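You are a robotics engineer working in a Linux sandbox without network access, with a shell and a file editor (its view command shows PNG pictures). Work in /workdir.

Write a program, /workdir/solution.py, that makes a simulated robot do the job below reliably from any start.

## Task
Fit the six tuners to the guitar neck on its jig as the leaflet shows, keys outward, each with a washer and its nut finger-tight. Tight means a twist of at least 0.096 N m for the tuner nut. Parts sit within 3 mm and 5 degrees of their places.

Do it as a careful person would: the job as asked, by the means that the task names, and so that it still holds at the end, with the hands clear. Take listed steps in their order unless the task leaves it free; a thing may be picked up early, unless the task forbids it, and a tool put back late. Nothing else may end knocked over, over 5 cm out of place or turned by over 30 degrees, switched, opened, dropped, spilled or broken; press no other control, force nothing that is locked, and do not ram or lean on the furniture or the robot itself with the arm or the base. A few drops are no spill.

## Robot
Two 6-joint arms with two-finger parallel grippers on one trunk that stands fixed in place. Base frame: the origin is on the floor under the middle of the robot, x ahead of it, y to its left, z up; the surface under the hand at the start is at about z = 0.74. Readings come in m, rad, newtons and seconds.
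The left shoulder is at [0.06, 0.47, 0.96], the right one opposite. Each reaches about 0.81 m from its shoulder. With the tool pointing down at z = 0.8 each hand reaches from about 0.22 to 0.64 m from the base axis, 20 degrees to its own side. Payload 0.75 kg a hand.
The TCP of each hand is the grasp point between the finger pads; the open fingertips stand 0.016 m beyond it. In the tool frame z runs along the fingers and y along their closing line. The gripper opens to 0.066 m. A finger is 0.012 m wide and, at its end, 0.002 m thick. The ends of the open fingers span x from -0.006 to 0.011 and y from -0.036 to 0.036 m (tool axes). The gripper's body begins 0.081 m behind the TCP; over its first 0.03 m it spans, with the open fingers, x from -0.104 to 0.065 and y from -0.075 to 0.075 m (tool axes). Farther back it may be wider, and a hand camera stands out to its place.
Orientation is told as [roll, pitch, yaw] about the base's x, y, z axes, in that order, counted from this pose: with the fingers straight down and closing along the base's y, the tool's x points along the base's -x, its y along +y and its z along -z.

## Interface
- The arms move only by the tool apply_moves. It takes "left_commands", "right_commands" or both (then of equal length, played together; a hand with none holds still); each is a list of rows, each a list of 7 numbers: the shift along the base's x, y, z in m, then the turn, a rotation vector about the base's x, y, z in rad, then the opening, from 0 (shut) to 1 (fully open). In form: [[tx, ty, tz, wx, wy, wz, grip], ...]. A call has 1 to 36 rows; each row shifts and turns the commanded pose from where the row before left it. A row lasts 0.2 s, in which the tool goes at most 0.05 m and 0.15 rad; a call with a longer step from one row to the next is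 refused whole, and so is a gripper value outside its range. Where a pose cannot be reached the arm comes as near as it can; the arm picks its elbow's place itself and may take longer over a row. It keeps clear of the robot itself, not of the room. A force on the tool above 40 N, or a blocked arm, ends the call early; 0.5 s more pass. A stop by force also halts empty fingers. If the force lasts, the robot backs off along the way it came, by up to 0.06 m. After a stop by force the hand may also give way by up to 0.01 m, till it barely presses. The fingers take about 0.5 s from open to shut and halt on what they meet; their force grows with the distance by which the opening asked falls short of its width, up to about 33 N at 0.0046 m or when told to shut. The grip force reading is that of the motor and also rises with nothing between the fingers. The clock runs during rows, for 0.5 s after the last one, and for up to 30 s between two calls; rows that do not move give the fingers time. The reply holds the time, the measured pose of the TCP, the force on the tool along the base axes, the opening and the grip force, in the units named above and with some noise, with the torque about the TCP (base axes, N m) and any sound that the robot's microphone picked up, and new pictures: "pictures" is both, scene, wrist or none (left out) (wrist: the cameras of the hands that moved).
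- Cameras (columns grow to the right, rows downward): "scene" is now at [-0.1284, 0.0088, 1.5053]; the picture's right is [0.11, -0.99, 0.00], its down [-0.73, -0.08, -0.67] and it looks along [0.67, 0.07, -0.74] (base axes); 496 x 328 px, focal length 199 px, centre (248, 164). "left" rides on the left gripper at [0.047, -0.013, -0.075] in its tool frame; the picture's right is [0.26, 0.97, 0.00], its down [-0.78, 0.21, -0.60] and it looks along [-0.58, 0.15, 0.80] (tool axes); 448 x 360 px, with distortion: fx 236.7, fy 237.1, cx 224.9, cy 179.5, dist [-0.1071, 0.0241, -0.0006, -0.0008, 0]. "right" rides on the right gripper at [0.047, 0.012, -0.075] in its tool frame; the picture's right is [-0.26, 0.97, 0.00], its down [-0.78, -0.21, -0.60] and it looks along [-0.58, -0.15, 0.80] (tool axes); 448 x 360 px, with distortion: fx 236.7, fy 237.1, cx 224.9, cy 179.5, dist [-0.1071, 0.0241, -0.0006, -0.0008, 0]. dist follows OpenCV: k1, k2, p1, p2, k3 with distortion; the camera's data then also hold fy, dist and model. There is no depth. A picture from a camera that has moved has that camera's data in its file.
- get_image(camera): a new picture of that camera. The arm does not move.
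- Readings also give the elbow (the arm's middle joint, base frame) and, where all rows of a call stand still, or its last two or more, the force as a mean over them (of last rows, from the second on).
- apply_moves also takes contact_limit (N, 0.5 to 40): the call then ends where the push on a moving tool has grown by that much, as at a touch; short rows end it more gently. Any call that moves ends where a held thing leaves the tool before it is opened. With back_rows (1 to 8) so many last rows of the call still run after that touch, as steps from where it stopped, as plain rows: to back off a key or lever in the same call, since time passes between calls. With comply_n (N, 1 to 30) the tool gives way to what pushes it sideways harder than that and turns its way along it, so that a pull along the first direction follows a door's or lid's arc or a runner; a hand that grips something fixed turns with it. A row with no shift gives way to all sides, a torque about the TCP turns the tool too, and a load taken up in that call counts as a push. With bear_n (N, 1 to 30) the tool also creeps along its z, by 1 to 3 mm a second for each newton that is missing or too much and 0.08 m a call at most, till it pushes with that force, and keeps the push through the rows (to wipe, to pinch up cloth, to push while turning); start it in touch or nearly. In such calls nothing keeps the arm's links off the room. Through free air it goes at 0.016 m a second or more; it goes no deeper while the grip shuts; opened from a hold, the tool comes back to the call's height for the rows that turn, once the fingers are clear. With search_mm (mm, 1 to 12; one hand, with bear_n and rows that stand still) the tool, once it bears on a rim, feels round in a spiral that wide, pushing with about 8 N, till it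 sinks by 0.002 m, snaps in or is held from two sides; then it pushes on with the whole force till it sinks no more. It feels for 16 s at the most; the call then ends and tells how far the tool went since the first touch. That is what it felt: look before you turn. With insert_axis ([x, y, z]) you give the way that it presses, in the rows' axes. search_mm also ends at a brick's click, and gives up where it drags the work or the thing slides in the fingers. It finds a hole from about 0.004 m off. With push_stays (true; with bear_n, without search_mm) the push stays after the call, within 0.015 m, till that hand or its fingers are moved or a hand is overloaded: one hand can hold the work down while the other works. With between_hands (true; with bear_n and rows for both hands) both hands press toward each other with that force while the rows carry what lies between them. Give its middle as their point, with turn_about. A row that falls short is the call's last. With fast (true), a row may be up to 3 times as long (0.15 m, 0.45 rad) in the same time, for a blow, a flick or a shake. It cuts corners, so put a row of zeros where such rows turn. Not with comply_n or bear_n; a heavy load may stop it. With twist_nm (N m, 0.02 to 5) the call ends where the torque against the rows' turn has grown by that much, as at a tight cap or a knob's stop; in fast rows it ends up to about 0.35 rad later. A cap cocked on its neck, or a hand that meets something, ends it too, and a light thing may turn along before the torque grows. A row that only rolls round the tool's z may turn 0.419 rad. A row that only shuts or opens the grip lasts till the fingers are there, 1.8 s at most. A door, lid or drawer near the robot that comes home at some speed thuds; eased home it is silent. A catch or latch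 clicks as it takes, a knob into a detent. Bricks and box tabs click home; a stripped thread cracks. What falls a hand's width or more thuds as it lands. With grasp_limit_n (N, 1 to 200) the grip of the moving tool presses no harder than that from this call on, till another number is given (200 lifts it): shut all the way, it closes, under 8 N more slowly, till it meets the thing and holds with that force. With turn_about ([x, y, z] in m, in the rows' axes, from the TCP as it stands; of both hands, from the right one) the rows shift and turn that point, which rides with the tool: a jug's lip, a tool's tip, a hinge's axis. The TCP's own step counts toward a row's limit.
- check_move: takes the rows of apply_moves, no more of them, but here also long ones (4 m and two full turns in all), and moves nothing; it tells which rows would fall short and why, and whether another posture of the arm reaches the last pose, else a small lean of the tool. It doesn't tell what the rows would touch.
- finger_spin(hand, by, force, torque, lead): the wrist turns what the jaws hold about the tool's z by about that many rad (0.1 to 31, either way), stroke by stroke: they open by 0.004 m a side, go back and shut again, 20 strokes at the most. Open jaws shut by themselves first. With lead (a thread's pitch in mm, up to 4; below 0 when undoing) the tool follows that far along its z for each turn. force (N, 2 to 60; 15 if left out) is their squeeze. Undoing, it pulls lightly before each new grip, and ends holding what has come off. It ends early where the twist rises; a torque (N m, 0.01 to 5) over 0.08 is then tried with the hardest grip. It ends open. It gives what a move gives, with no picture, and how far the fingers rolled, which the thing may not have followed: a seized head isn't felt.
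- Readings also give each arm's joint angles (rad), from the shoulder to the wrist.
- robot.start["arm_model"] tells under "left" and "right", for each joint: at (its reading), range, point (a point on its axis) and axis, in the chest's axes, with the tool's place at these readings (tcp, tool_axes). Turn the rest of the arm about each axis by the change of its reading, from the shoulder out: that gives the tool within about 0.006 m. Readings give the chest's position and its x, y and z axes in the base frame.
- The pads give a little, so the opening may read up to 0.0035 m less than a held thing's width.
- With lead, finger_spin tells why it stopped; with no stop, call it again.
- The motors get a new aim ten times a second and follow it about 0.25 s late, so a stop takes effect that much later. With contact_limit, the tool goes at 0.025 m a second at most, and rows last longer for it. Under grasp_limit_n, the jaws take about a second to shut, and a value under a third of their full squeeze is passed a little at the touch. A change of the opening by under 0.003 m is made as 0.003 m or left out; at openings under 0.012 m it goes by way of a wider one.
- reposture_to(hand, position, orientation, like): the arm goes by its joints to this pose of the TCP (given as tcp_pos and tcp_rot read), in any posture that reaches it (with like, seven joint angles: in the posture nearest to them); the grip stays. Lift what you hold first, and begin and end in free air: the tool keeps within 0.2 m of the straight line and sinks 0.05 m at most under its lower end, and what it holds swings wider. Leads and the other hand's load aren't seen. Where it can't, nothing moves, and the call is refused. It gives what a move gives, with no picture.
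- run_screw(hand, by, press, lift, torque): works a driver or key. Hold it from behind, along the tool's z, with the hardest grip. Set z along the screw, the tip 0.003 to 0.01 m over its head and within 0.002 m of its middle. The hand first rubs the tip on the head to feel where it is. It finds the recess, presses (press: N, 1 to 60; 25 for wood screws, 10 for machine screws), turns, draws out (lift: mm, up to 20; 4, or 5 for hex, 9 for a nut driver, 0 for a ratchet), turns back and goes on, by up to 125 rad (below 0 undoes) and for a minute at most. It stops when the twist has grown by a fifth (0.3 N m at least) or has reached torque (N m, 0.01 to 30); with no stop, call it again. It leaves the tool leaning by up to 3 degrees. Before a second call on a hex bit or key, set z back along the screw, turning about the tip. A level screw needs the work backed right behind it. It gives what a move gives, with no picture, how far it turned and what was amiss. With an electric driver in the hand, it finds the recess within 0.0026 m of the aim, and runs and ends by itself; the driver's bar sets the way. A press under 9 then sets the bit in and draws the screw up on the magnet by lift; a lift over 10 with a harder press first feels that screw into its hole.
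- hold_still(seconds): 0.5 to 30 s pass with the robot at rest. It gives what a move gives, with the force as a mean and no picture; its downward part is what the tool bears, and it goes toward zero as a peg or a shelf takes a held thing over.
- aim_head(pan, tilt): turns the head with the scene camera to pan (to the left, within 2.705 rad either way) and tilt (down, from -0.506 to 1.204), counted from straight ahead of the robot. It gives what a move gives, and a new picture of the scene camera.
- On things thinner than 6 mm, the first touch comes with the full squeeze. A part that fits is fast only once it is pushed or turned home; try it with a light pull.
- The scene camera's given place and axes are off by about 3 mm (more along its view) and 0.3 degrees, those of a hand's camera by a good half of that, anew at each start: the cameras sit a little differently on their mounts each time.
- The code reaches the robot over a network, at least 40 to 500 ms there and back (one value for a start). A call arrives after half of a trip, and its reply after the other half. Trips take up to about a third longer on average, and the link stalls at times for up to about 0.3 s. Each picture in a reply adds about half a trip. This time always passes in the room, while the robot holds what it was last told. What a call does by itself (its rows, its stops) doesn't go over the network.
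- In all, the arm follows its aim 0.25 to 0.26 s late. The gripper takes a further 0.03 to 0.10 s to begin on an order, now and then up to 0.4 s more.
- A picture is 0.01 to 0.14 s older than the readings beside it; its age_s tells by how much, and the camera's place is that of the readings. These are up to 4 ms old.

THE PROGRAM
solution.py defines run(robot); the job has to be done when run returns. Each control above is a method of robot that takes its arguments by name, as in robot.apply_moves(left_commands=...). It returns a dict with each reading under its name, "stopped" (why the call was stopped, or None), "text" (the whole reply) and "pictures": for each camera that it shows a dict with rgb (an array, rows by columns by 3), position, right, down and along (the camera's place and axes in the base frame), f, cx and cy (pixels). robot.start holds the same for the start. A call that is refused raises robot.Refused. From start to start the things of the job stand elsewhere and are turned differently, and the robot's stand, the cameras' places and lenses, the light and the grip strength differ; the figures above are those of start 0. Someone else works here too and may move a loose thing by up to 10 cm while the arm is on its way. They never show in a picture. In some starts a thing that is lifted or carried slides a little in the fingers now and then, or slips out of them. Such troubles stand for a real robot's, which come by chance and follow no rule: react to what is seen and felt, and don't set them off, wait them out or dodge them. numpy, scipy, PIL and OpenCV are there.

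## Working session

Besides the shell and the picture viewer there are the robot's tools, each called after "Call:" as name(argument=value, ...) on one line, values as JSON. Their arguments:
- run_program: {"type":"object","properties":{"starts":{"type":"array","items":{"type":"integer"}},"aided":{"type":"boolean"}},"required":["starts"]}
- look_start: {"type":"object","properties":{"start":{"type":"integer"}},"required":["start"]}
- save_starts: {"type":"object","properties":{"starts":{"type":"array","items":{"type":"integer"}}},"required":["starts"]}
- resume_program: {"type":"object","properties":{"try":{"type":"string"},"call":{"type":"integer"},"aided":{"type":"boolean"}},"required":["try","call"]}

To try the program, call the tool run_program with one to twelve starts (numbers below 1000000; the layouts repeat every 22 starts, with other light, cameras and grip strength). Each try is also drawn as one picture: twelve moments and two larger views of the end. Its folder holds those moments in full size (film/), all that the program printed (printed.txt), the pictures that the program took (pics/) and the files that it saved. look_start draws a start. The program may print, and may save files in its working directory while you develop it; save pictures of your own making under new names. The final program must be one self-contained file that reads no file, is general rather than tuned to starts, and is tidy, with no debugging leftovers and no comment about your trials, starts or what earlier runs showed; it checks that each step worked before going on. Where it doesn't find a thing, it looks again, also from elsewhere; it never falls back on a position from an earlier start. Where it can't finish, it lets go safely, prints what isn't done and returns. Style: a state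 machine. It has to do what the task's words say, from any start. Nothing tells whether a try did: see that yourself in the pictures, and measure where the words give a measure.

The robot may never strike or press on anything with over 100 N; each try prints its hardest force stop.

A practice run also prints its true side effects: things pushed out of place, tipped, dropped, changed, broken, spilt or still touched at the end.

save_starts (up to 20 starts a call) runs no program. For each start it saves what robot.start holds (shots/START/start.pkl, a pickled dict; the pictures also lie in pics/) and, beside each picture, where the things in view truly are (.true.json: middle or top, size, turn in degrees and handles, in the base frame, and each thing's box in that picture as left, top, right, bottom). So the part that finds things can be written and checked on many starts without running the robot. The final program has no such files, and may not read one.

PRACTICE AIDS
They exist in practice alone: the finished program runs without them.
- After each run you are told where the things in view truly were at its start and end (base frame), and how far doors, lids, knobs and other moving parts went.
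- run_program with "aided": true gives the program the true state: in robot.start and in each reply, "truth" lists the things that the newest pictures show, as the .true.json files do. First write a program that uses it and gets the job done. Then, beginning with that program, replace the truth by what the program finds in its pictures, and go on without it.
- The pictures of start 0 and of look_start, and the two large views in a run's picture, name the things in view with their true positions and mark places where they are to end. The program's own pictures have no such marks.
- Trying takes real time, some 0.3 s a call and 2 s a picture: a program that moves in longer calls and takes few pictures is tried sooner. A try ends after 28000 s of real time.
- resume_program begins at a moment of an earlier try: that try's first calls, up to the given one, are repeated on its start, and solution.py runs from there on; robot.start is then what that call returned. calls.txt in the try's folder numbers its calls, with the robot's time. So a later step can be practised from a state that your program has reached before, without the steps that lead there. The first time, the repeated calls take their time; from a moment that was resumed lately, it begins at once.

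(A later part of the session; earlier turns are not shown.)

View /workdir/v/all.png

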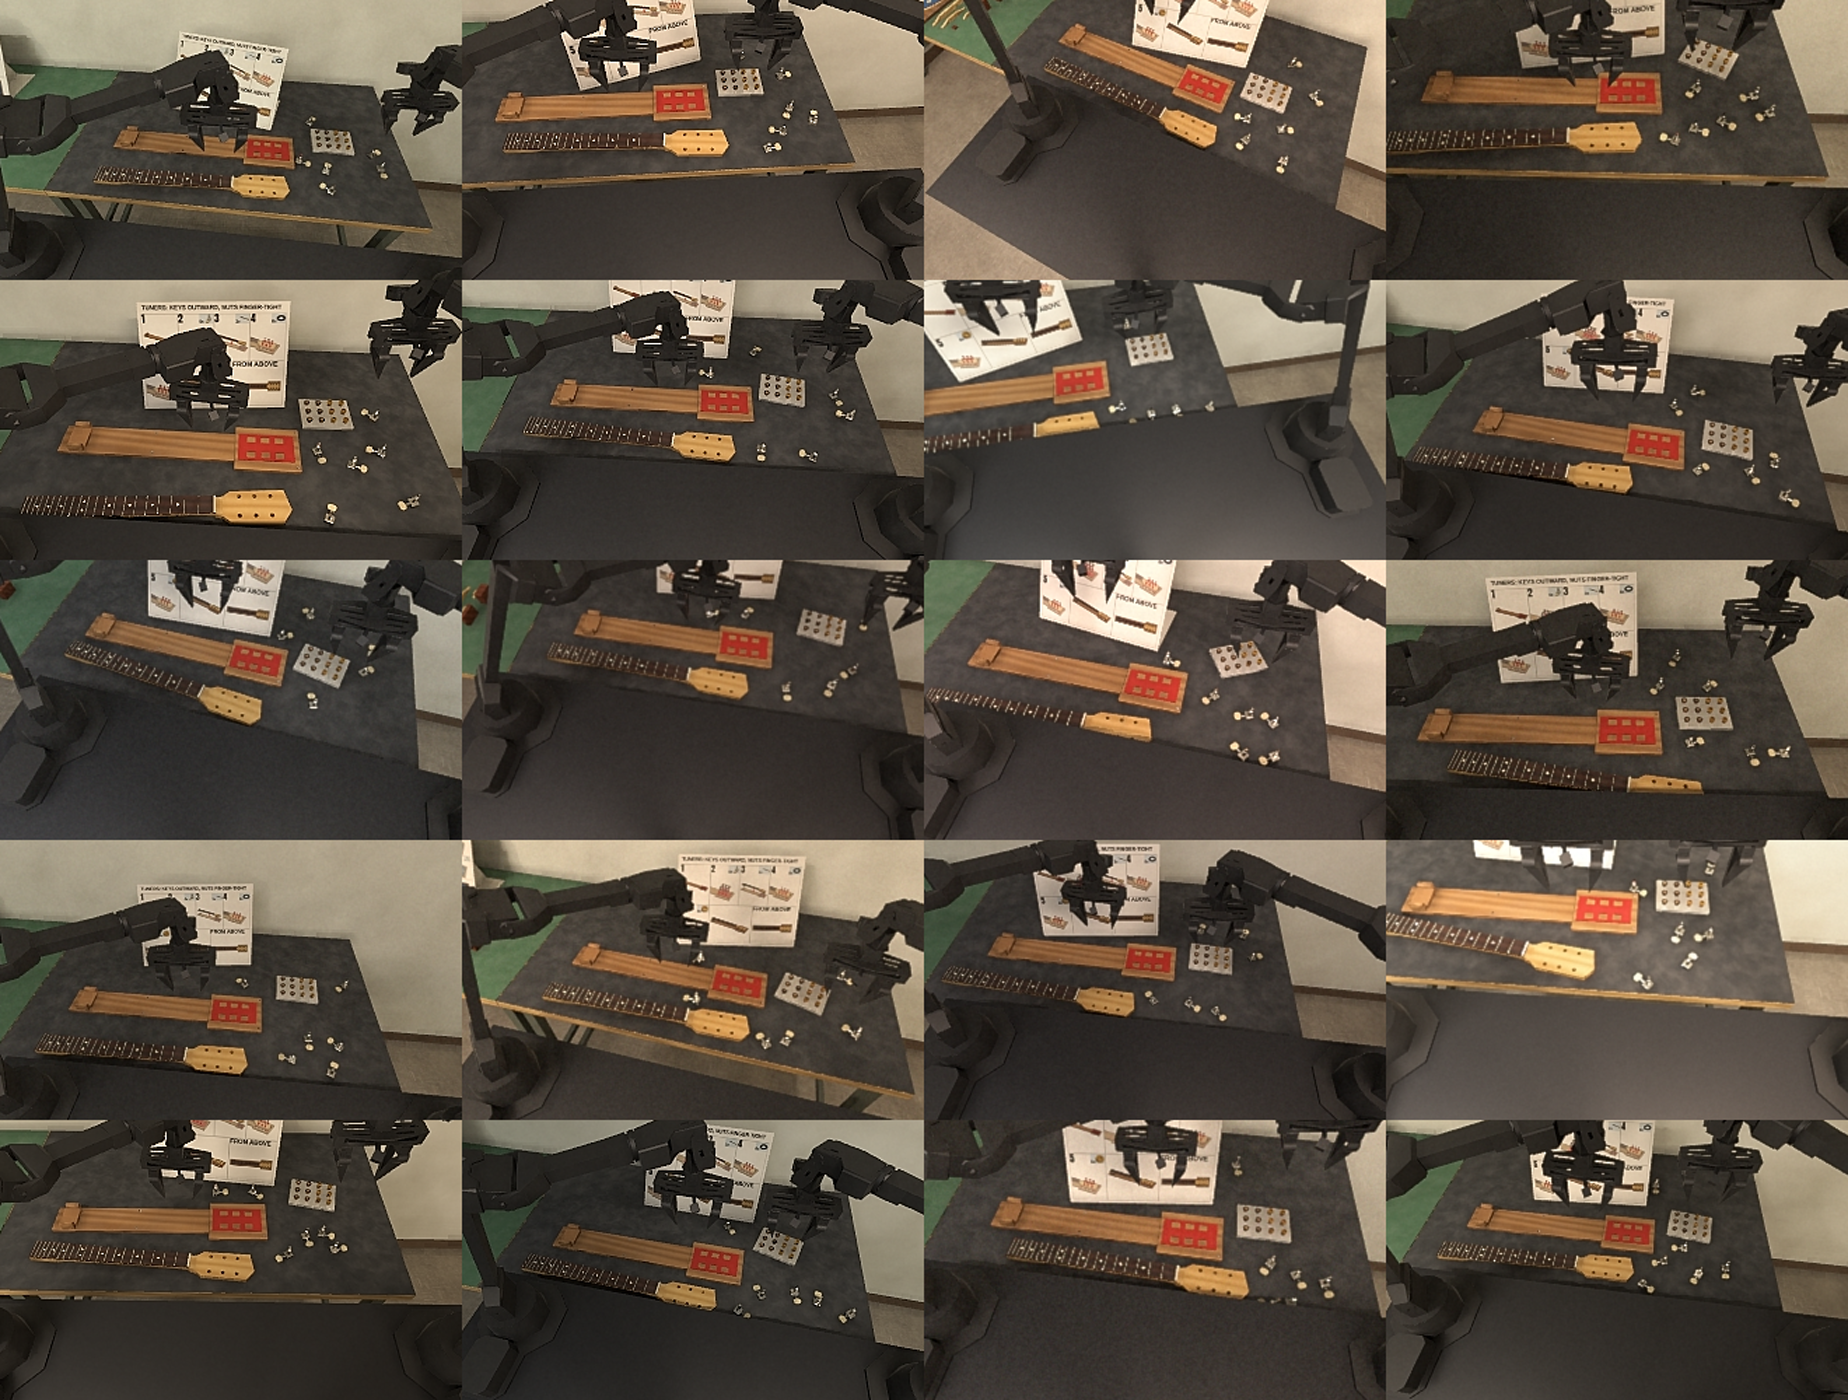

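View /workdir/v/l0.png

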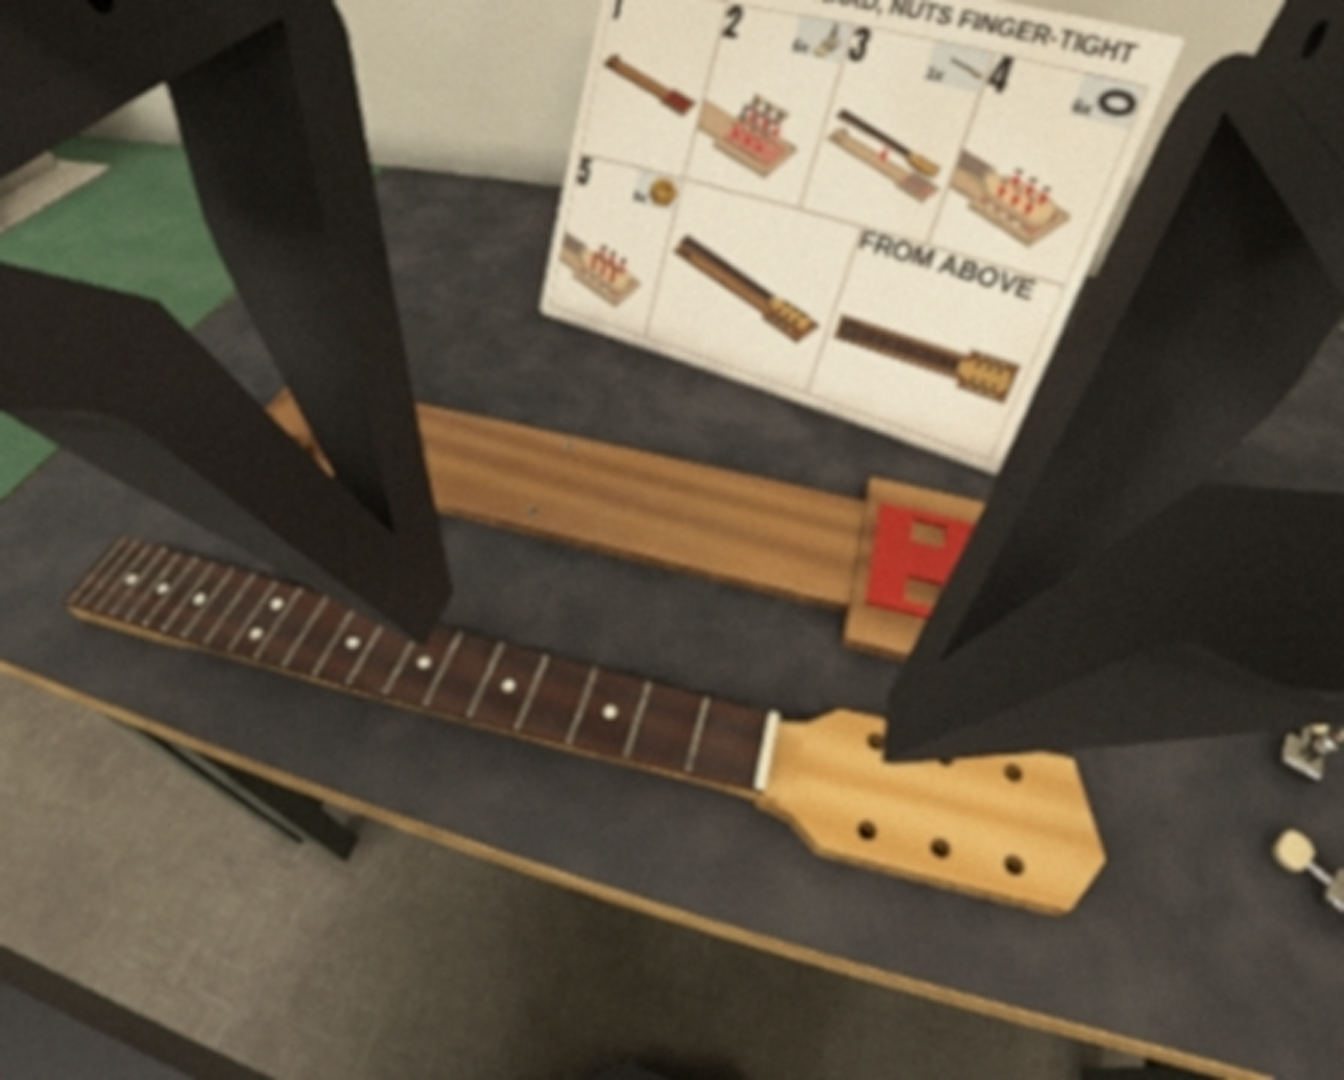

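View /workdir/v/r0.png

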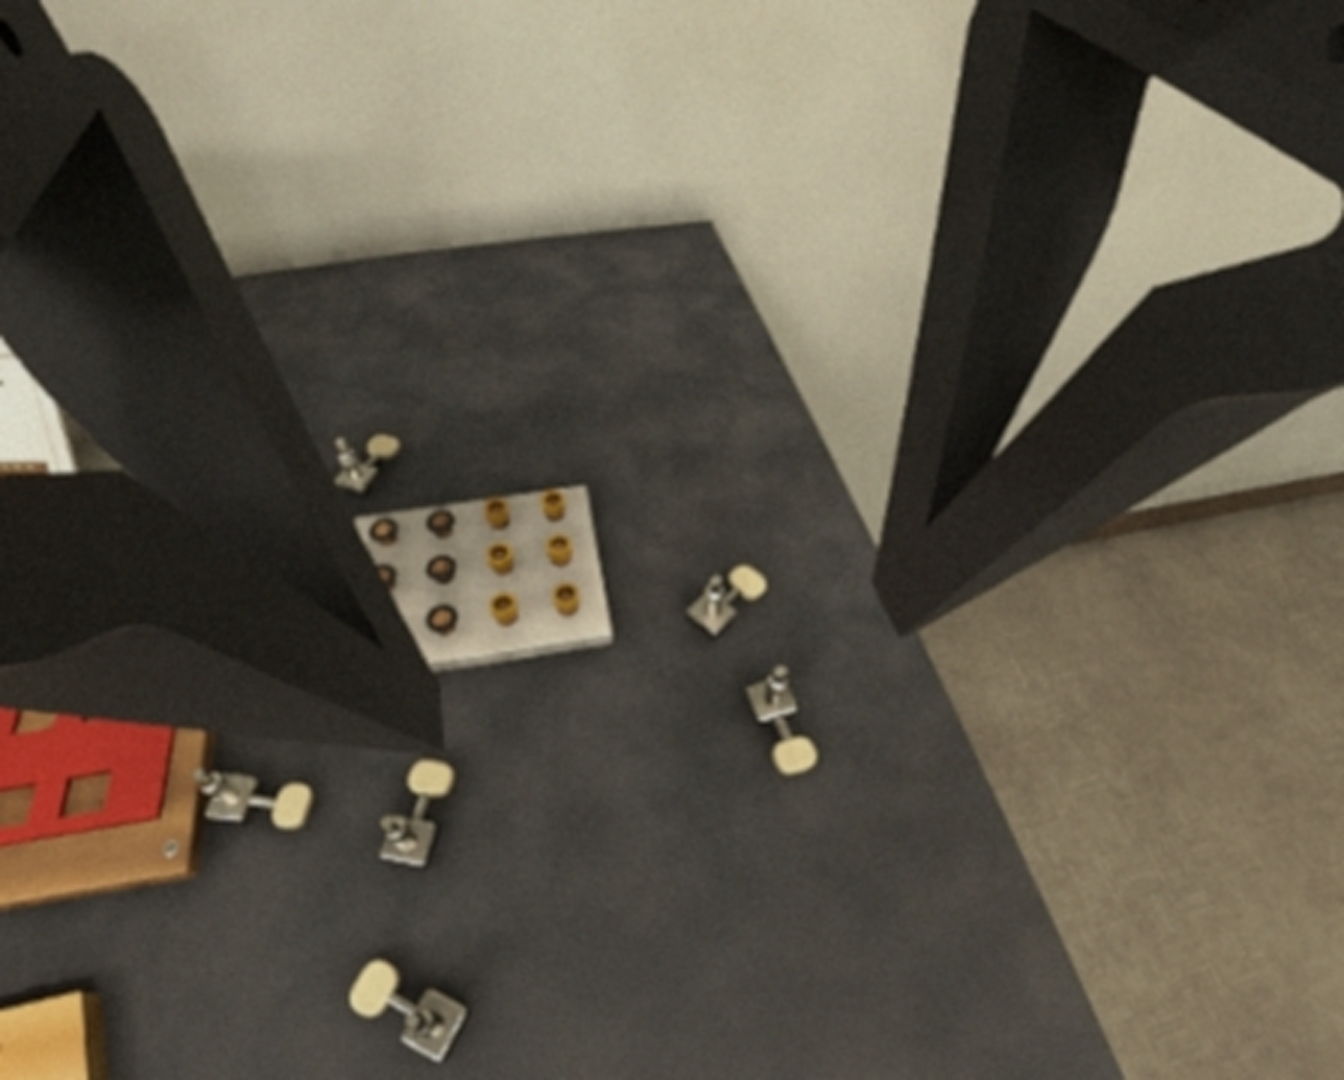

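```bash
cd /workdir; python3 -c "
import json,pickle,numpy as np
for i in range(20):
    T={}
    for c in ('scene','left','right'):
        for t in json.load(open(f'shots/{i}/pics/000_{c}.true.json'))['things']:
            T[(t['name'],tuple(t['centre']))]=t
    s=pickle.load(open(f'shots/{i}/start.pkl','rb'))
    n=[t for t in T.values() if t['name']=='guitar neck'][0]
    tu=[(t['centre'][0],t['centre'][1],int(t['yaw'])) for t in T.values() if t['name']=='tuner']
    w=np.array([t['centre'] for t in T.values() if t['name'] in('fibre washer','tuner nut')])
    print(i,'neck',n['centre'],n['yaw'],n['size'],'tray',w.mean(0).round(3),len(w),set(t['name'] for t in T.values())-{'tuner','guitar neck','fibre washer','tuner nut'})
    print('    ',tu)
    print('    ',s['left_tcp_pos'],s['right_tcp_pos'],s['chest position'],s['pictures']['scene']['position'],s['pictures']['scene']['f'],s['pictures']['right']['f'],np.round(s['arm_model']['right']['point'][1],3))
"
```

```text
0 neck [0.379, 0.163, 0.754] -88.0 [0.633, 0.082, 0.028] tray [ 0.615 -0.315  0.762] 9 set()
     [(0.489, -0.468, -85), (0.569, -0.462, 33), (0.502, -0.208, -17), (0.483, -0.285, 69), (0.4, -0.276, 143), (0.72, -0.256, 58)]
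     [0.2821, 0.0649, 1.0511] [0.413, -0.3856, 1.0168] [-0.0, -0.0, 0.9598] [-0.1284  0.0088  1.5053] 198.8 236.7 [ 0.06 -0.47  0.  ]
1 neck [0.348, 0.151, 0.754] -93.0 [0.633, 0.082, 0.028] tray [ 0.566 -0.217  0.762] 9 set()
     [(0.695, -0.251, 125), (0.307, -0.289, 9), (0.409, -0.438, 70), (0.365, -0.317, 168), (0.434, -0.366, -119), (0.588, -0.389, 11)]
     [0.3418, 0.0888, 0.9911] [0.369, -0.1959, 1.0132] [-0.0002, 0.0002, 0.96] [-0.138  -0.0043  1.4921] 218.4 236.7 [ 0.06 -0.47  0.  ]
2 neck [0.283, 0.322, 0.754] -92.0 [0.633, 0.082, 0.028] tray [ 0.494 -0.084  0.762] 4 {'tuner leaflet'}
     [(0.403, -0.177, 25), (0.564, -0.24, -36), (0.282, -0.197, -92), (0.386, -0.044, -172), (0.301, -0.072, -109), (0.681, -0.141, 30)]
     [0.3506, 0.2284, 1.0608] [0.3571, -0.6787, 1.0598] [0.0001, 0.0001, 0.9598] [-0.152   0.0278  1.4849] 191.1 236.7 [ 0.06 -0.47  0.  ]
3 neck [0.329, 0.247, 0.754] -87.0 [0.633, 0.082, 0.028] tray [ 0.627 -0.262  0.762] 9 set()
     [(0.5, -0.215, -131), (0.37, -0.218, -21), (0.341, -0.141, 159), (0.393, -0.29, -32), (0.483, -0.365, -168), (0.422, -0.395, -156)]
     [0.3486, 0.0491, 0.9587] [0.3131, -0.1641, 1.09] [0.0001, -0.0001, 0.96] [-0.1383  0.0018  1.4918] 248.4 236.7 [ 0.06 -0.47  0.  ]
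4 neck [0.251, 0.173, 0.754] -85.0 [0.633, 0.082, 0.028] tray [ 0.584 -0.257  0.762] 9 set()
     [(0.455, -0.382, 163), (0.3, -0.424, -160), (0.401, -0.322, -20), (0.587, -0.394, 135), (0.431, -0.228, -70), (0.263, -0.235, 71)]
     [0.3476, 0.0581, 0.9589] [0.4282, -0.3162, 1.0512] [-0.0, 0.0, 0.9601] [-0.1296  0.0046  1.503 ] 247.3 236.7 [ 0.06 -0.47  0.  ]
5 neck [0.292, 0.199, 0.754] -93.0 [0.633, 0.082, 0.028] tray [ 0.512 -0.263  0.762] 9 set()
     [(0.687, -0.204, 50), (0.566, -0.026, 162), (0.478, -0.448, -65), (0.416, -0.462, 158), (0.266, -0.191, -96), (0.266, -0.324, 155)]
     [0.3452, 0.0705, 0.9585] [0.3614, -0.2695, 1.0089] [0.0002, -0.0, 0.96] [-0.1369  0.0046  1.4935] 207.5 236.7 [ 0.06 -0.47  0.  ]
6 neck [0.235, 0.383, 0.754] -90.0 [0.633, 0.082, 0.028] tray [ 0.487 -0.12   0.762] 10 set()
     [(0.277, 0.006, -173), (0.23, -0.174, -79), (0.216, -0.278, -74), (0.227, -0.095, -86), (0.603, -0.084, -3)]
     [0.307, 0.1774, 1.0775] [0.342, -0.0825, 0.9864] [-0.0001, 0.0001, 0.96] [-0.1462 -0.0098  1.4848] 196.2 236.7 [ 0.06 -0.47  0.  ]
7 neck [0.248, 0.327, 0.754] -87.0 [0.633, 0.082, 0.028] tray [ 0.449 -0.247  0.762] 9 set()
     [(0.549, -0.098, -51), (0.401, -0.385, 83), (0.337, -0.317, -59), (0.335, -0.176, 41), (0.64, -0.169, 9), (0.282, -0.406, -30)]
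     [0.2811, 0.0696, 1.0733] [0.4057, -0.327, 0.9928] [-0.0001, 0.0001, 0.9601] [-0.1332  0.013   1.4992] 215.5 236.7 [ 0.06 -0.47  0.  ]
8 neck [0.299, 0.324, 0.754] -96.0 [0.633, 0.082, 0.028] tray [ 0.49  -0.119  0.762] 9 set()
     [(0.348, -0.123, 106), (0.584, -0.285, 88), (0.695, -0.068, 129), (0.695, -0.192, -46), (0.498, -0.271, 42), (0.572, -0.009, 30)]
     [0.3719, 0.191, 1.0092] [0.3228, -0.1437, 1.0024] [0.0001, -0.0, 0.9601] [-0.1435  0.0175  1.4888] 213.1 236.7 [ 0.06 -0.47  0.  ]
9 neck [0.304, 0.206, 0.754] -92.0 [0.633, 0.082, 0.028] tray [ 0.57  -0.321  0.762] 9 set()
     [(0.328, -0.352, -112), (0.604, -0.479, -106), (0.293, -0.224, -79), (0.564, 0.029, 19), (0.587, -0.088, 60), (0.395, -0.41, -143)]
     [0.3492, 0.0478, 0.9581] [0.3644, -0.3541, 0.9999] [-0.0001, -0.0001, 0.9602] [-0.1465  0.0103  1.4846] 200.7 236.7 [ 0.06 -0.47  0.  ]
10 neck [0.227, 0.4, 0.754] -87.0 [0.633, 0.082, 0.028] tray [ 0.546 -0.102  0.762] 9 set()
     [(0.496, 0.077, -12), (0.246, -0.141, 138), (0.354, -0.146, -164), (0.354, -0.214, 136), (0.242, -0.216, -148), (0.39, -0.052, -136)]
     [0.3463, 0.2349, 1.0878] [0.3365, -0.1036, 1.0078] [0.0001, -0.0, 0.96] [-0.1392  0.0154  1.4926] 228.8 236.7 [ 0.06 -0.47  0.  ]
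11 neck [0.245, 0.094, 0.754] -98.0 [0.633, 0.082, 0.028] tray [ 0.463 -0.235  0.762] 9 set()
     [(0.335, -0.425, 178), (0.551, -0.128, -134), (0.363, -0.215, 15), (0.673, -0.192, -118), (0.565, -0.288, 39), (0.322, -0.356, -79)]
     [0.3479, 0.0557, 0.958] [0.3864, -0.2717, 1.0468] [-0.0001, 0.0001, 0.96] [-0.1308  0.0023  1.501 ] 240.4 236.7 [ 0.06 -0.47  0.  ]
12 neck [0.264, 0.281, 0.754] -90.0 [0.633, 0.082, 0.028] tray nan 0 set()
     [(0.288, -0.153, 168), (0.348, -0.222, -84), (0.35, -0.304, 136), (0.265, -0.282, 62), (0.581, -0.007, 139), (0.594, -0.37, -144)]
     [0.3251, 0.1381, 1.0116] [0.3054, -0.7379, 1.0688] [0.0, 0.0001, 0.9601] [-0.1284  0.0075  1.5051] 200.3 236.7 [ 0.06 -0.47  0.  ]
13 neck [0.374, 0.273, 0.754] -89.0 [0.633, 0.082, 0.028] tray [ 0.566 -0.174  0.762] 9 set()
     [(0.448, -0.324, 145), (0.356, -0.085, 128), (0.381, -0.15, 68), (0.45, 0.142, 178), (0.627, 0.165, -152), (0.653, -0.324, -23)]
     [0.3805, 0.1718, 0.9821] [0.3589, -0.2128, 0.9953] [0.0, -0.0, 0.9601] [-0.1303  0.0195  1.5017] 223.5 236.7 [ 0.06 -0.47  0.  ]
14 neck [0.283, 0.403, 0.754] -94.0 [0.633, 0.082, 0.028] tray [ 0.482 -0.132  0.762] 9 set()
     [(0.618, -0.116, 76), (0.61, -0.273, 65), (0.506, -0.303, 26), (0.285, -0.091, -30), (0.266, -0.17, -45), (0.298, 0.04, 128)]
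     [0.3709, 0.1916, 0.9888] [0.3372, -0.102, 0.9966] [0.0001, 0.0001, 0.96] [-0.1375  0.0083  1.493 ] 196.4 236.7 [ 0.06 -0.47  0.  ]
15 neck [0.36, 0.385, 0.754] -99.0 [0.633, 0.082, 0.028] tray [ 0.563 -0.135  0.762] 9 set()
     [(0.425, -0.136, -111), (0.427, -0.206, -158), (0.279, -0.049, 142), (0.574, -0.027, -25), (0.347, -0.166, 58), (0.682, -0.239, 74)]
     [0.2712, 0.1021, 1.0768] [0.3298, -0.1254, 1.0427] [-0.0, 0.0001, 0.9599] [-0.1424  0.005   1.4877] 246.3 236.7 [ 0.06 -0.47  0.  ]
16 neck [0.346, 0.233, 0.754] -94.0 [0.633, 0.082, 0.028] tray [ 0.613 -0.269  0.762] 9 set()
     [(0.617, 0.016, 4), (0.443, -0.303, -16), (0.392, -0.331, 8), (0.364, -0.169, -151), (0.424, -0.244, -73), (0.609, -0.101, -40)]
     [0.4025, 0.1065, 0.9584] [0.3303, -0.256, 1.0836] [0.0, 0.0002, 0.9599] [-1.3790e-01  9.0000e-04  1.4922e+00] 224.8 236.7 [ 0.06 -0.47  0.  ]
17 neck [0.255, 0.304, 0.754] -92.0 [0.633, 0.082, 0.028] tray [ 0.514 -0.175  0.762] 9 set()
     [(0.229, -0.091, -24), (0.319, -0.246, -74), (0.282, -0.391, -139), (0.325, -0.31, 79), (0.55, -0.017, -45), (0.311, -0.136, 121)]
     [0.278, 0.0803, 1.0588] [0.3223, -0.1448, 1.0132] [0.0003, 0.0, 0.9599] [-0.1373  0.0149  1.4946] 197.7 236.7 [ 0.06 -0.47  0.  ]
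18 neck [0.266, 0.121, 0.754] -93.0 [0.633, 0.082, 0.028] tray [ 0.46  -0.229  0.762] 10 set()
     [(0.667, -0.165, -77), (0.212, -0.3, -76), (0.277, -0.389, -75), (0.292, -0.321, -63), (0.32, -0.245, -123)]
     [0.3483, 0.0575, 0.9973] [0.356, -0.2181, 1.0673] [-0.0001, -0.0001, 0.96] [-0.1411  0.0096  1.4894] 232.8 236.7 [ 0.06 -0.47  0.  ]
19 neck [0.294, 0.297, 0.754] -89.0 [0.633, 0.082, 0.028] tray [ 0.506 -0.182  0.762] 9 set()
     [(0.331, -0.305, -91), (0.34, -0.099, -164), (0.248, -0.061, -32), (0.403, -0.162, -178), (0.676, -0.074, -87), (0.3, -0.214, -119)]
     [0.2677, 0.1116, 1.0635] [0.3231, -0.1428, 1.0615] [0.0, -0.0001, 0.96] [-0.1396  0.0089  1.491 ] 192.4 236.7 [ 0.06 -0.47  0.  ]<string>:12: RuntimeWarning: Mean of empty slice.
numpy/_core/_methods.py:144: RuntimeWarning: invalid value encountered in scalar divide
  ret = ret.dtype.type(ret / rcount)
```

```bash
mkdir -p /workdir/dev && cd /workdir/dev && cat > xlib.py <<'EOF'
import numpy as np, cv2, pickle, time
from scipy.spatial.transform import Rotation as Rot
R0=np.diag([-1.,1.,-1.])
def rpy2R(rpy): return Rot.from_euler('xyz',rpy).as_matrix()@R0
def R2rpy(R): return Rot.from_matrix(R@R0).as_euler('xyz')
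def rv(R): return Rot.from_matrix(R).as_rotvec()
def vr(w): return Rot.from_rotvec(w).as_matrix()
class X:
    def __init__(s,robot):
        s.r=robot; s.last=robot.start; s.log=[('start',{},robot.start)]
        s.grip={'left':1.0,'right':1.0}
    def call(s,name,**k):
        o=getattr(s.r,name)(**k); s.log.append((name,k,o))
        if 'left_tcp_pos' in o: s.last=o
        return o
    def pos(s,h): return np.array(s.last[h+'_tcp_pos'])
    def R(s,h): return rpy2R(s.last[h+'_tcp_rot'])
    def rel(s,h,d,w=(0,0,0),n=None,hold=0,grip=None,**k):
        d=np.array(d,float); w=np.array(w,float)
        if grip is not None: s.grip[h]=grip
        if n is None: n=int(max(1,np.ceil(np.linalg.norm(d)/0.03),np.ceil(np.linalg.norm(w)/0.12)))
        rows=[[*map(float,d/n),*map(float,w/n),s.grip[h]]]*n+[[0,0,0,0,0,0,s.grip[h]]]*hold
        return s.call('apply_moves',**{h+'_commands':rows},**k)
    def goto(s,h,p,rpy,it=2,**k):
        for i in range(it):
            o=s.rel(h,np.array(p)-s.pos(h),rv(rpy2R(rpy)@s.R(h).T),hold=1,**k)
            print(h,'goto',np.round(p,3),'err mm',np.round((s.pos(h)-p)*1e3,1),'deg',np.round(np.degrees(rv(s.R(h)@rpy2R(rpy).T)),2),o['stopped'],o[h+'_ft_force'])
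        return o
    def pic(s,c): return s.call('get_image',camera=c)
    def save(s,n='log.pkl'): pickle.dump(s.log,open(n,'wb'))
EOF
cat > e1.py <<'EOF'
def run(robot):
    x=X(robot)
    try:
        print([a for a in dir(robot) if not a.startswith('_')])
        o=x.goto('left',[0.56,0.10,0.90],[0,-0.6,0]); print(o['text'])
        o=x.pic('left'); print(o.keys(), o['text'][:1500])
        x.goto('left',[0.50,0.33,0.85],[0,0,0]); x.pic('left')
        x.goto('left',[0.50,0.40,0.82],[0,0,0]); x.pic('left')
        x.goto('left',[0.35,0.40,0.95],[0,0,0],it=1)
        for p,r in [([0.50,-0.12,0.90],[0,0,0]),([0.53,-0.13,0.82],[0,0,0]),([0.53,-0.13,0.82],[0,0,1.2]),([0.60,-0.32,0.82],[0,0,0]),([0.61,-0.32,0.80],[0,0,0]),([0.40,-0.276,0.83],[0,0,0]),([0.40,-0.276,0.81],[0,0,0]),([0.39,-0.276,0.80],[0,-0.6,0]),([0.37,-0.08,0.81],[0,0,0])]:
            x.goto('right',p,r); x.pic('right')
        x.goto('right',[0.35,-0.4,0.95],[0,0,0],it=1)
        x.call('aim_head',pan=0.0,tilt=0.85)
    finally:
        x.save()
EOF
cat xlib.py e1.py > ../solution.py
```

```text
(no output)
```

Call:
run_program(starts=[0], aided=true)

```text
start 0: the program ran to its end; ended at 47 s after 39 calls; force stops 0; side effects: none; picture: runs/003_start0/film.png
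truly, at the start (base frame, m): guitar neck middle [0.379, 0.163, 0.754], turned -88.0 degrees; tuner middle [0.489, -0.468, 0.762], turned -85.0 degrees; tuner middle [0.569, -0.462, 0.762], turned 33.0 degrees; fibre washer middle [0.616, -0.27, 0.761], turned -91.0 degrees; tuner middle [0.502, -0.208, 0.762], turned -17.0 degrees; fibre washer middle [0.65, -0.271, 0.761], turned -91.0 degrees; tuner middle [0.483, -0.285, 0.762], turned 69.0 degrees; fibre washer middle [0.581, -0.303, 0.761], turned -91.0 degrees; tuner middle [0.4, -0.276, 0.762], turned 143.0 degrees; fibre washer middle [0.615, -0.304, 0.761], turned -91.0 degrees; tuner middle [0.72, -0.256, 0.762], turned 58.0 degrees; fibre washer middle [0.649, -0.305, 0.761], turned -91.0 degrees; tuner nut middle [0.58, -0.337, 0.763], turned -91.0 degrees; tuner nut middle [0.614, -0.338, 0.763], turned -91.0 degrees; tuner nut middle [0.648, -0.339, 0.763], turned -91.0 degrees; tuner nut middle [0.579, -0.371, 0.763], turned -91.0 degrees
truly, at the end (base frame, m): guitar neck middle [0.379, 0.163, 0.754], turned -88.0 degrees; tuner middle [0.489, -0.468, 0.762], turned -85.0 degrees; fibre washer middle [0.582, -0.269, 0.761], turned -91.0 degrees; tuner middle [0.569, -0.462, 0.762], turned 33.0 degrees; fibre washer middle [0.616, -0.27, 0.761], turned -91.0 degrees; tuner middle [0.502, -0.208, 0.762], turned -17.0 degrees; fibre washer middle [0.65, -0.271, 0.761], turned -91.0 degrees; tuner middle [0.483, -0.285, 0.762], turned 69.0 degrees; fibre washer middle [0.581, -0.303, 0.761], turned -91.0 degrees; tuner middle [0.4, -0.276, 0.762], turned 143.0 degrees; fibre washer middle [0.615, -0.304, 0.761], turned -91.0 degrees; tuner middle [0.72, -0.256, 0.762], turned 58.0 degrees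; fibre washer middle [0.649, -0.305, 0.761], turned -91.0 degrees; tuner nut middle [0.58, -0.337, 0.763], turned -91.0 degrees; tuner nut middle [0.614, -0.338, 0.763], turned -91.0 degrees; tuner nut middle [0.648, -0.339, 0.763], turned -91.0 degrees
[0.112, 0.833]
dict_keys(['stopped', 'text', 'taken', 'truth', 'pictures']) taken
left goto [0.5  0.33 0.85] err mm [-1.  -2.3 -3.8] deg [-0.4   0.11  0.57] None [10.7, -5.1, -3.7]
left goto [0.5  0.33 0.85] err mm [-2.6  0.  -2.1] deg [ 0.    0.52 -0.11] None [6.8, -3.0, -3.9]
left goto [0.5  0.4  0.82] err mm [ 4.9 -0.5  6.9] deg [-0.28 -0.8   0.28] None [7.9, -2.0, -1.7]
left goto [0.5  0.4  0.82] err mm [1.2 0.6 3.3] deg [-0.06 -0.4  -0.  ] None [4.8, -1.6, 1.8]
left goto [0.35 0.4  0.95] err mm [2.8 0.7 0.3] deg [0.29 0.   0.  ] None [8.4, -1.2, 0.1]
right goto [ 0.5  -0.12  0.9 ] err mm [-1.  -3.1 -5.9] deg [-0.52 -0.23 -0.  ] None [-13.2, -11.6, -2.0]
right goto [ 0.5  -0.12  0.9 ] err mm [-0.5 -0.1  0.1] deg [0.   0.17 0.  ] None [-13.5, -11.1, -1.8]
right goto [ 0.53 -0.13  0.82] err mm [-2.4  1.9  0.5] deg [ 0.    0.29 -0.11] None [-15.9, -10.2, 1.5]
right goto [ 0.53 -0.13  0.82] err mm [1.4 2.3 0.3] deg [ 0.11 -0.52  0.  ] None [-5.8, -2.7, 1.0]
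right goto [ 0.53 -0.13  0.82] err mm [-1.4 -0.6  0.2] deg [0.25 1.75 0.05] None [-16.1, -11.8, 0.6]
right goto [ 0.53 -0.13  0.82] err mm [ 1.6 -3.2 -9.4] deg [-0.23  0.52  0.11] None [15.3, 10.3, -2.0]
right goto [ 0.6  -0.32  0.82] err mm [-5.1  3.  -3.2] deg [-2.01  0.8   0.42] None [-1.6, 0.0, -3.3]
right goto [ 0.6  -0.32  0.82] err mm [-1.2  0.9 -1.3] deg [-0.28  0.52 -0.8 ] None [-1.3, 0.5, -3.7]
right goto [ 0.61 -0.32  0.8 ] err mm [ 3.1 -1.  15.1] deg [ 0.57 -1.32  0.12] None [-15.9, -3.9, 1.1]
right goto [ 0.61 -0.32  0.8 ] err mm [ 1.8 -1.7 -0.2] deg [ 0.17 -0.29  0.12] None [-16.3, -4.4, 2.8]
right goto [ 0.4   -0.276  0.83 ] err mm [ 4.9 -1.   0.9] deg [-0.4  0.   0. ] None [8.5, 4.9, -3.5]
right goto [ 0.4   -0.276  0.83 ] err mm [-0.6 -0.3 -0.6] deg [-0.4   0.11 -0.11] None [9.2, 3.8, -3.1]
right goto [ 0.4   -0.276  0.81 ] err mm [1.7 2.8 8.8] deg [ 0.63 -1.03  0.29] None [0.5, 2.2, 2.6]
right goto [ 0.4   -0.276  0.81 ] err mm [-1.1  0.5 -0.6] deg [ 0.29 -0.23  0.  ] None [0.6, 1.1, 3.1]
right goto [ 0.39  -0.276  0.8  ] err mm [ 0.2 -1.5 -2. ] deg [-0.14  0.4  -0.21] None [3.7, 3.0, 1.9]
right goto [ 0.39  -0.276  0.8  ] err mm [-1.  -0.9 -2.4] deg [-0.24  0.17  0.13] None [5.1, 2.8, -3.0]
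right goto [ 0.37 -0.08  0.81] err mm [-2.7 -4.8 -1. ] deg [-0.63  0.   -0.52] None [-7.1, -8.3, 2.3]
right goto [ 0.37 -0.08  0.81] err mm [ 0.   0.3 -0.7] deg [-0.17 -0.11 -0.52] None [-6.8, -9.0, 1.8]
right goto [ 0.35 -0.4   0.95] err mm [3.8 7.8 1.9] deg [0.69 0.4  0.57] None [7.4, 2.5, -0.3]
```

```bash
cd /workdir; ls runs/003_start0 runs/003_start0/pics | head -70; head -c 2500 runs/003_start0/printed.txt; head -5 runs/003_start0/calls.txt | cut -c1-300
```

```text
runs/003_start0:
calls.txt
film
film.png
log.pkl
pics
printed.txt
solution.py

runs/003_start0/pics:
000_left.json
000_left.png
000_right.json
000_right.png
000_scene.json
000_scene.png
003_left.json
003_left.png
007_left.json
007_left.png
010_left.json
010_left.png
015_right.json
015_right.png
019_right.json
019_right.png
023_right.json
023_right.png
026_right.json
026_right.png
030_right.json
030_right.png
033_right.json
033_right.png
037_right.json
037_right.png
040_right.json
040_right.png
044_right.json
044_right.png
046_scene.json
046_scene.png
['Refused', 'start']
left goto [0.56 0.1  0.9 ] err mm [-5.4  3.4  0.3] deg [ 0.    0.57 -0.4 ] None [-6.8, 6.9, 0.9]
left goto [0.56 0.1  0.9 ] err mm [ 0.2 -0.9 -2.5] deg [ 0.1   0.29 -0.28] None [-11.0, 10.6, 0.8]
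time: 4.0
left_tcp_pos: [0.5602, 0.0991, 0.8975]
left_tcp_rot: [0.002, -0.595, -0.006]
left_ft_force: [-11.0, 10.6, 0.8]
left_moment: [-0.05, 0.09, 0.02]
left_opening: 0.0659
left_grasp_force: 0.1
left_joint angles: [0.761, 0.742, 0.0, 1.091, -0.506, 0.918, 0.988]
left_elbow: [0.2389, 0.2999, 1.141]
right_tcp_pos: [0.4129, -0.3857, 1.017]
right_tcp_rot: [-0.005, 0.021, 0.003]
right_ft_force: [-2.8, -0.7, -0.6]
right_moment: [0.14, -0.06, 0.02]
right_opening: 0.0659
right_grasp_force: 0.0
right_joint angles: [0.236, 0.035, 0.0, 1.674, 0.0, 1.456, 0.232]
right_elbow: [0.128, -0.4539, 1.258]
left joints allow a turn about the tool's z of: [4.014, -1.92]
chest position: [-0.0, -0.0, 0.9598]
chest axes: [[1.0, 0.0, 0.0], [0.0, 1.0, 0.0], [0.0, 0.0, 1.0]]
head pan, tilt: [0.112, 0.833]
dict_keys(['stopped', 'text', 'taken', 'truth', 'pictures']) taken
left goto [0.5  0.33 0.85] err mm [-1.  -2.3 -3.8] deg [-0.4   0.11  0.57] None [10.7, -5.1, -3.7]
left goto [0.5  0.33 0.85] err mm [-2.6  0.  -2.1] deg [ 0.    0.52 -0.11] None [6.8, -3.0, -3.9]
left goto [0.5  0.4  0.82] err mm [ 4.9 -0.5  6.9] deg [-0.28 -0.8   0.28] None [7.9, -2.0, -1.7]
left goto [0.5  0.4  0.82] err mm [1.2 0.6 3.3] deg [-0.06 -0.4  -0.  ] None [4.8, -1.6, 1.8]
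left goto [0.35 0.4  0.95] err mm [2.8 0.7 0.3] deg [0.29 0.   0.  ] None [8.4, -1.2, 0.1]
right goto [ 0.5  -0.12  0.9 ] err mm [-1.  -3.1 -5.9] deg [-0.52 -0.23 -0.  ] None [-13.2, -11.6, -2.0]
right goto [ 0.5  -0.12  0.9 ] err mm [-0.5 -0.1  0.1] deg [0.   0.17 0.  ] None [-13.5, -11.1, -1.8]
right goto [ 0.53 -0.13  0.82] err mm [-2.4  1.9  0.5] deg [ 0.    0.29 -0.11] None [-15.9, -10.2, 1.5]
right goto [ 0.53 -0.13  0.82] err mm [1.4 2.3 0.3] deg [ 0.11 -0.52  0.  ] None [-5.8, -2.7, 1.0]
right goto [ 0.53 -0.13  0.82] err mm [-1.4 -0.6  0.2] deg [0.25 1.75 0.05] None [-16.1, -11.8, 0.6]
right goto [ 0.53 -0.13  0.82] err mm [ 1.6 -3.2 -9.4] deg [-0.23  0.52  0.11] None [15.3, 10.3, -2.0]
right goto [ 0.6  -0.32  0.82] err mm [-5.1  3.  -3.2] deg [-2.01  0.8   0.42] None [-1.6, 0.0, -3.3]
right goto [ 0.6  -0.32  0.82] err mm [-1.2  0.9 -1.3] deg [-0.28  0.52 -0.8 ] None [-1.3, 0.5, -3.7]
right goto [ 0.61 -0.32  0.8 ] err mm [ 3.1 -1.  15.1] deg [ 0.57 -1.32  0.12] None [-15.9, -3.9, 1.1]
right goto [ 0.61 -0.32 1 3.0 s apply_moves
2 4.0 s apply_moves
3 4.1 s get_image
4 6.8 s apply_moves
5 7.8 s apply_moves
```

```bash
cd /workdir; cat > dev/mont.py <<'EOF'
import cv2,numpy as np,sys
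# usage: mont.py out cols scale files...   (hand pictures are turned upright)
out=sys.argv[1]; cols=int(sys.argv[2]); sc=float(sys.argv[3]); fs=sys.argv[4:]
crop=None
if fs[0].startswith('crop='): crop=list(map(int,fs[0][5:].split(','))); fs=fs[1:]
ims=[]
for f in fs:
    im=cv2.imread(f)
    if crop: im=im[crop[1]:crop[3],crop[0]:crop[2]]
    if 'left' in f or 'right' in f: im=im[::-1,::-1]
    im=cv2.resize(np.ascontiguousarray(im),None,fx=sc,fy=sc,interpolation=cv2.INTER_CUBIC)
    cv2.putText(im,f.split('/')[-1][:-4],(4,14),0,0.5,(0,255,255),1)
    ims.append(im)
H=max(i.shape[0] for i in ims); W=max(i.shape[1] for i in ims)
ims=[cv2.copyMakeBorder(i,0,H-i.shape[0],0,W-i.shape[1],0) for i in ims]
while len(ims)%cols: ims.append(ims[0]*0)
cv2.imwrite(out,np.vstack([np.hstack(ims[i:i+cols]) for i in range(0,len(ims),cols)]))
EOF
P=runs/003_start0/pics
python3 dev/mont.py v/a.png 2 2 $P/003_left.png $P/007_left.png $P/010_left.png $P/019_right.png
python3 dev/mont.py v/b.png 2 2 $P/030_right.png $P/037_right.png $P/040_right.png $P/044_right.png
```

```text
(no output)
```

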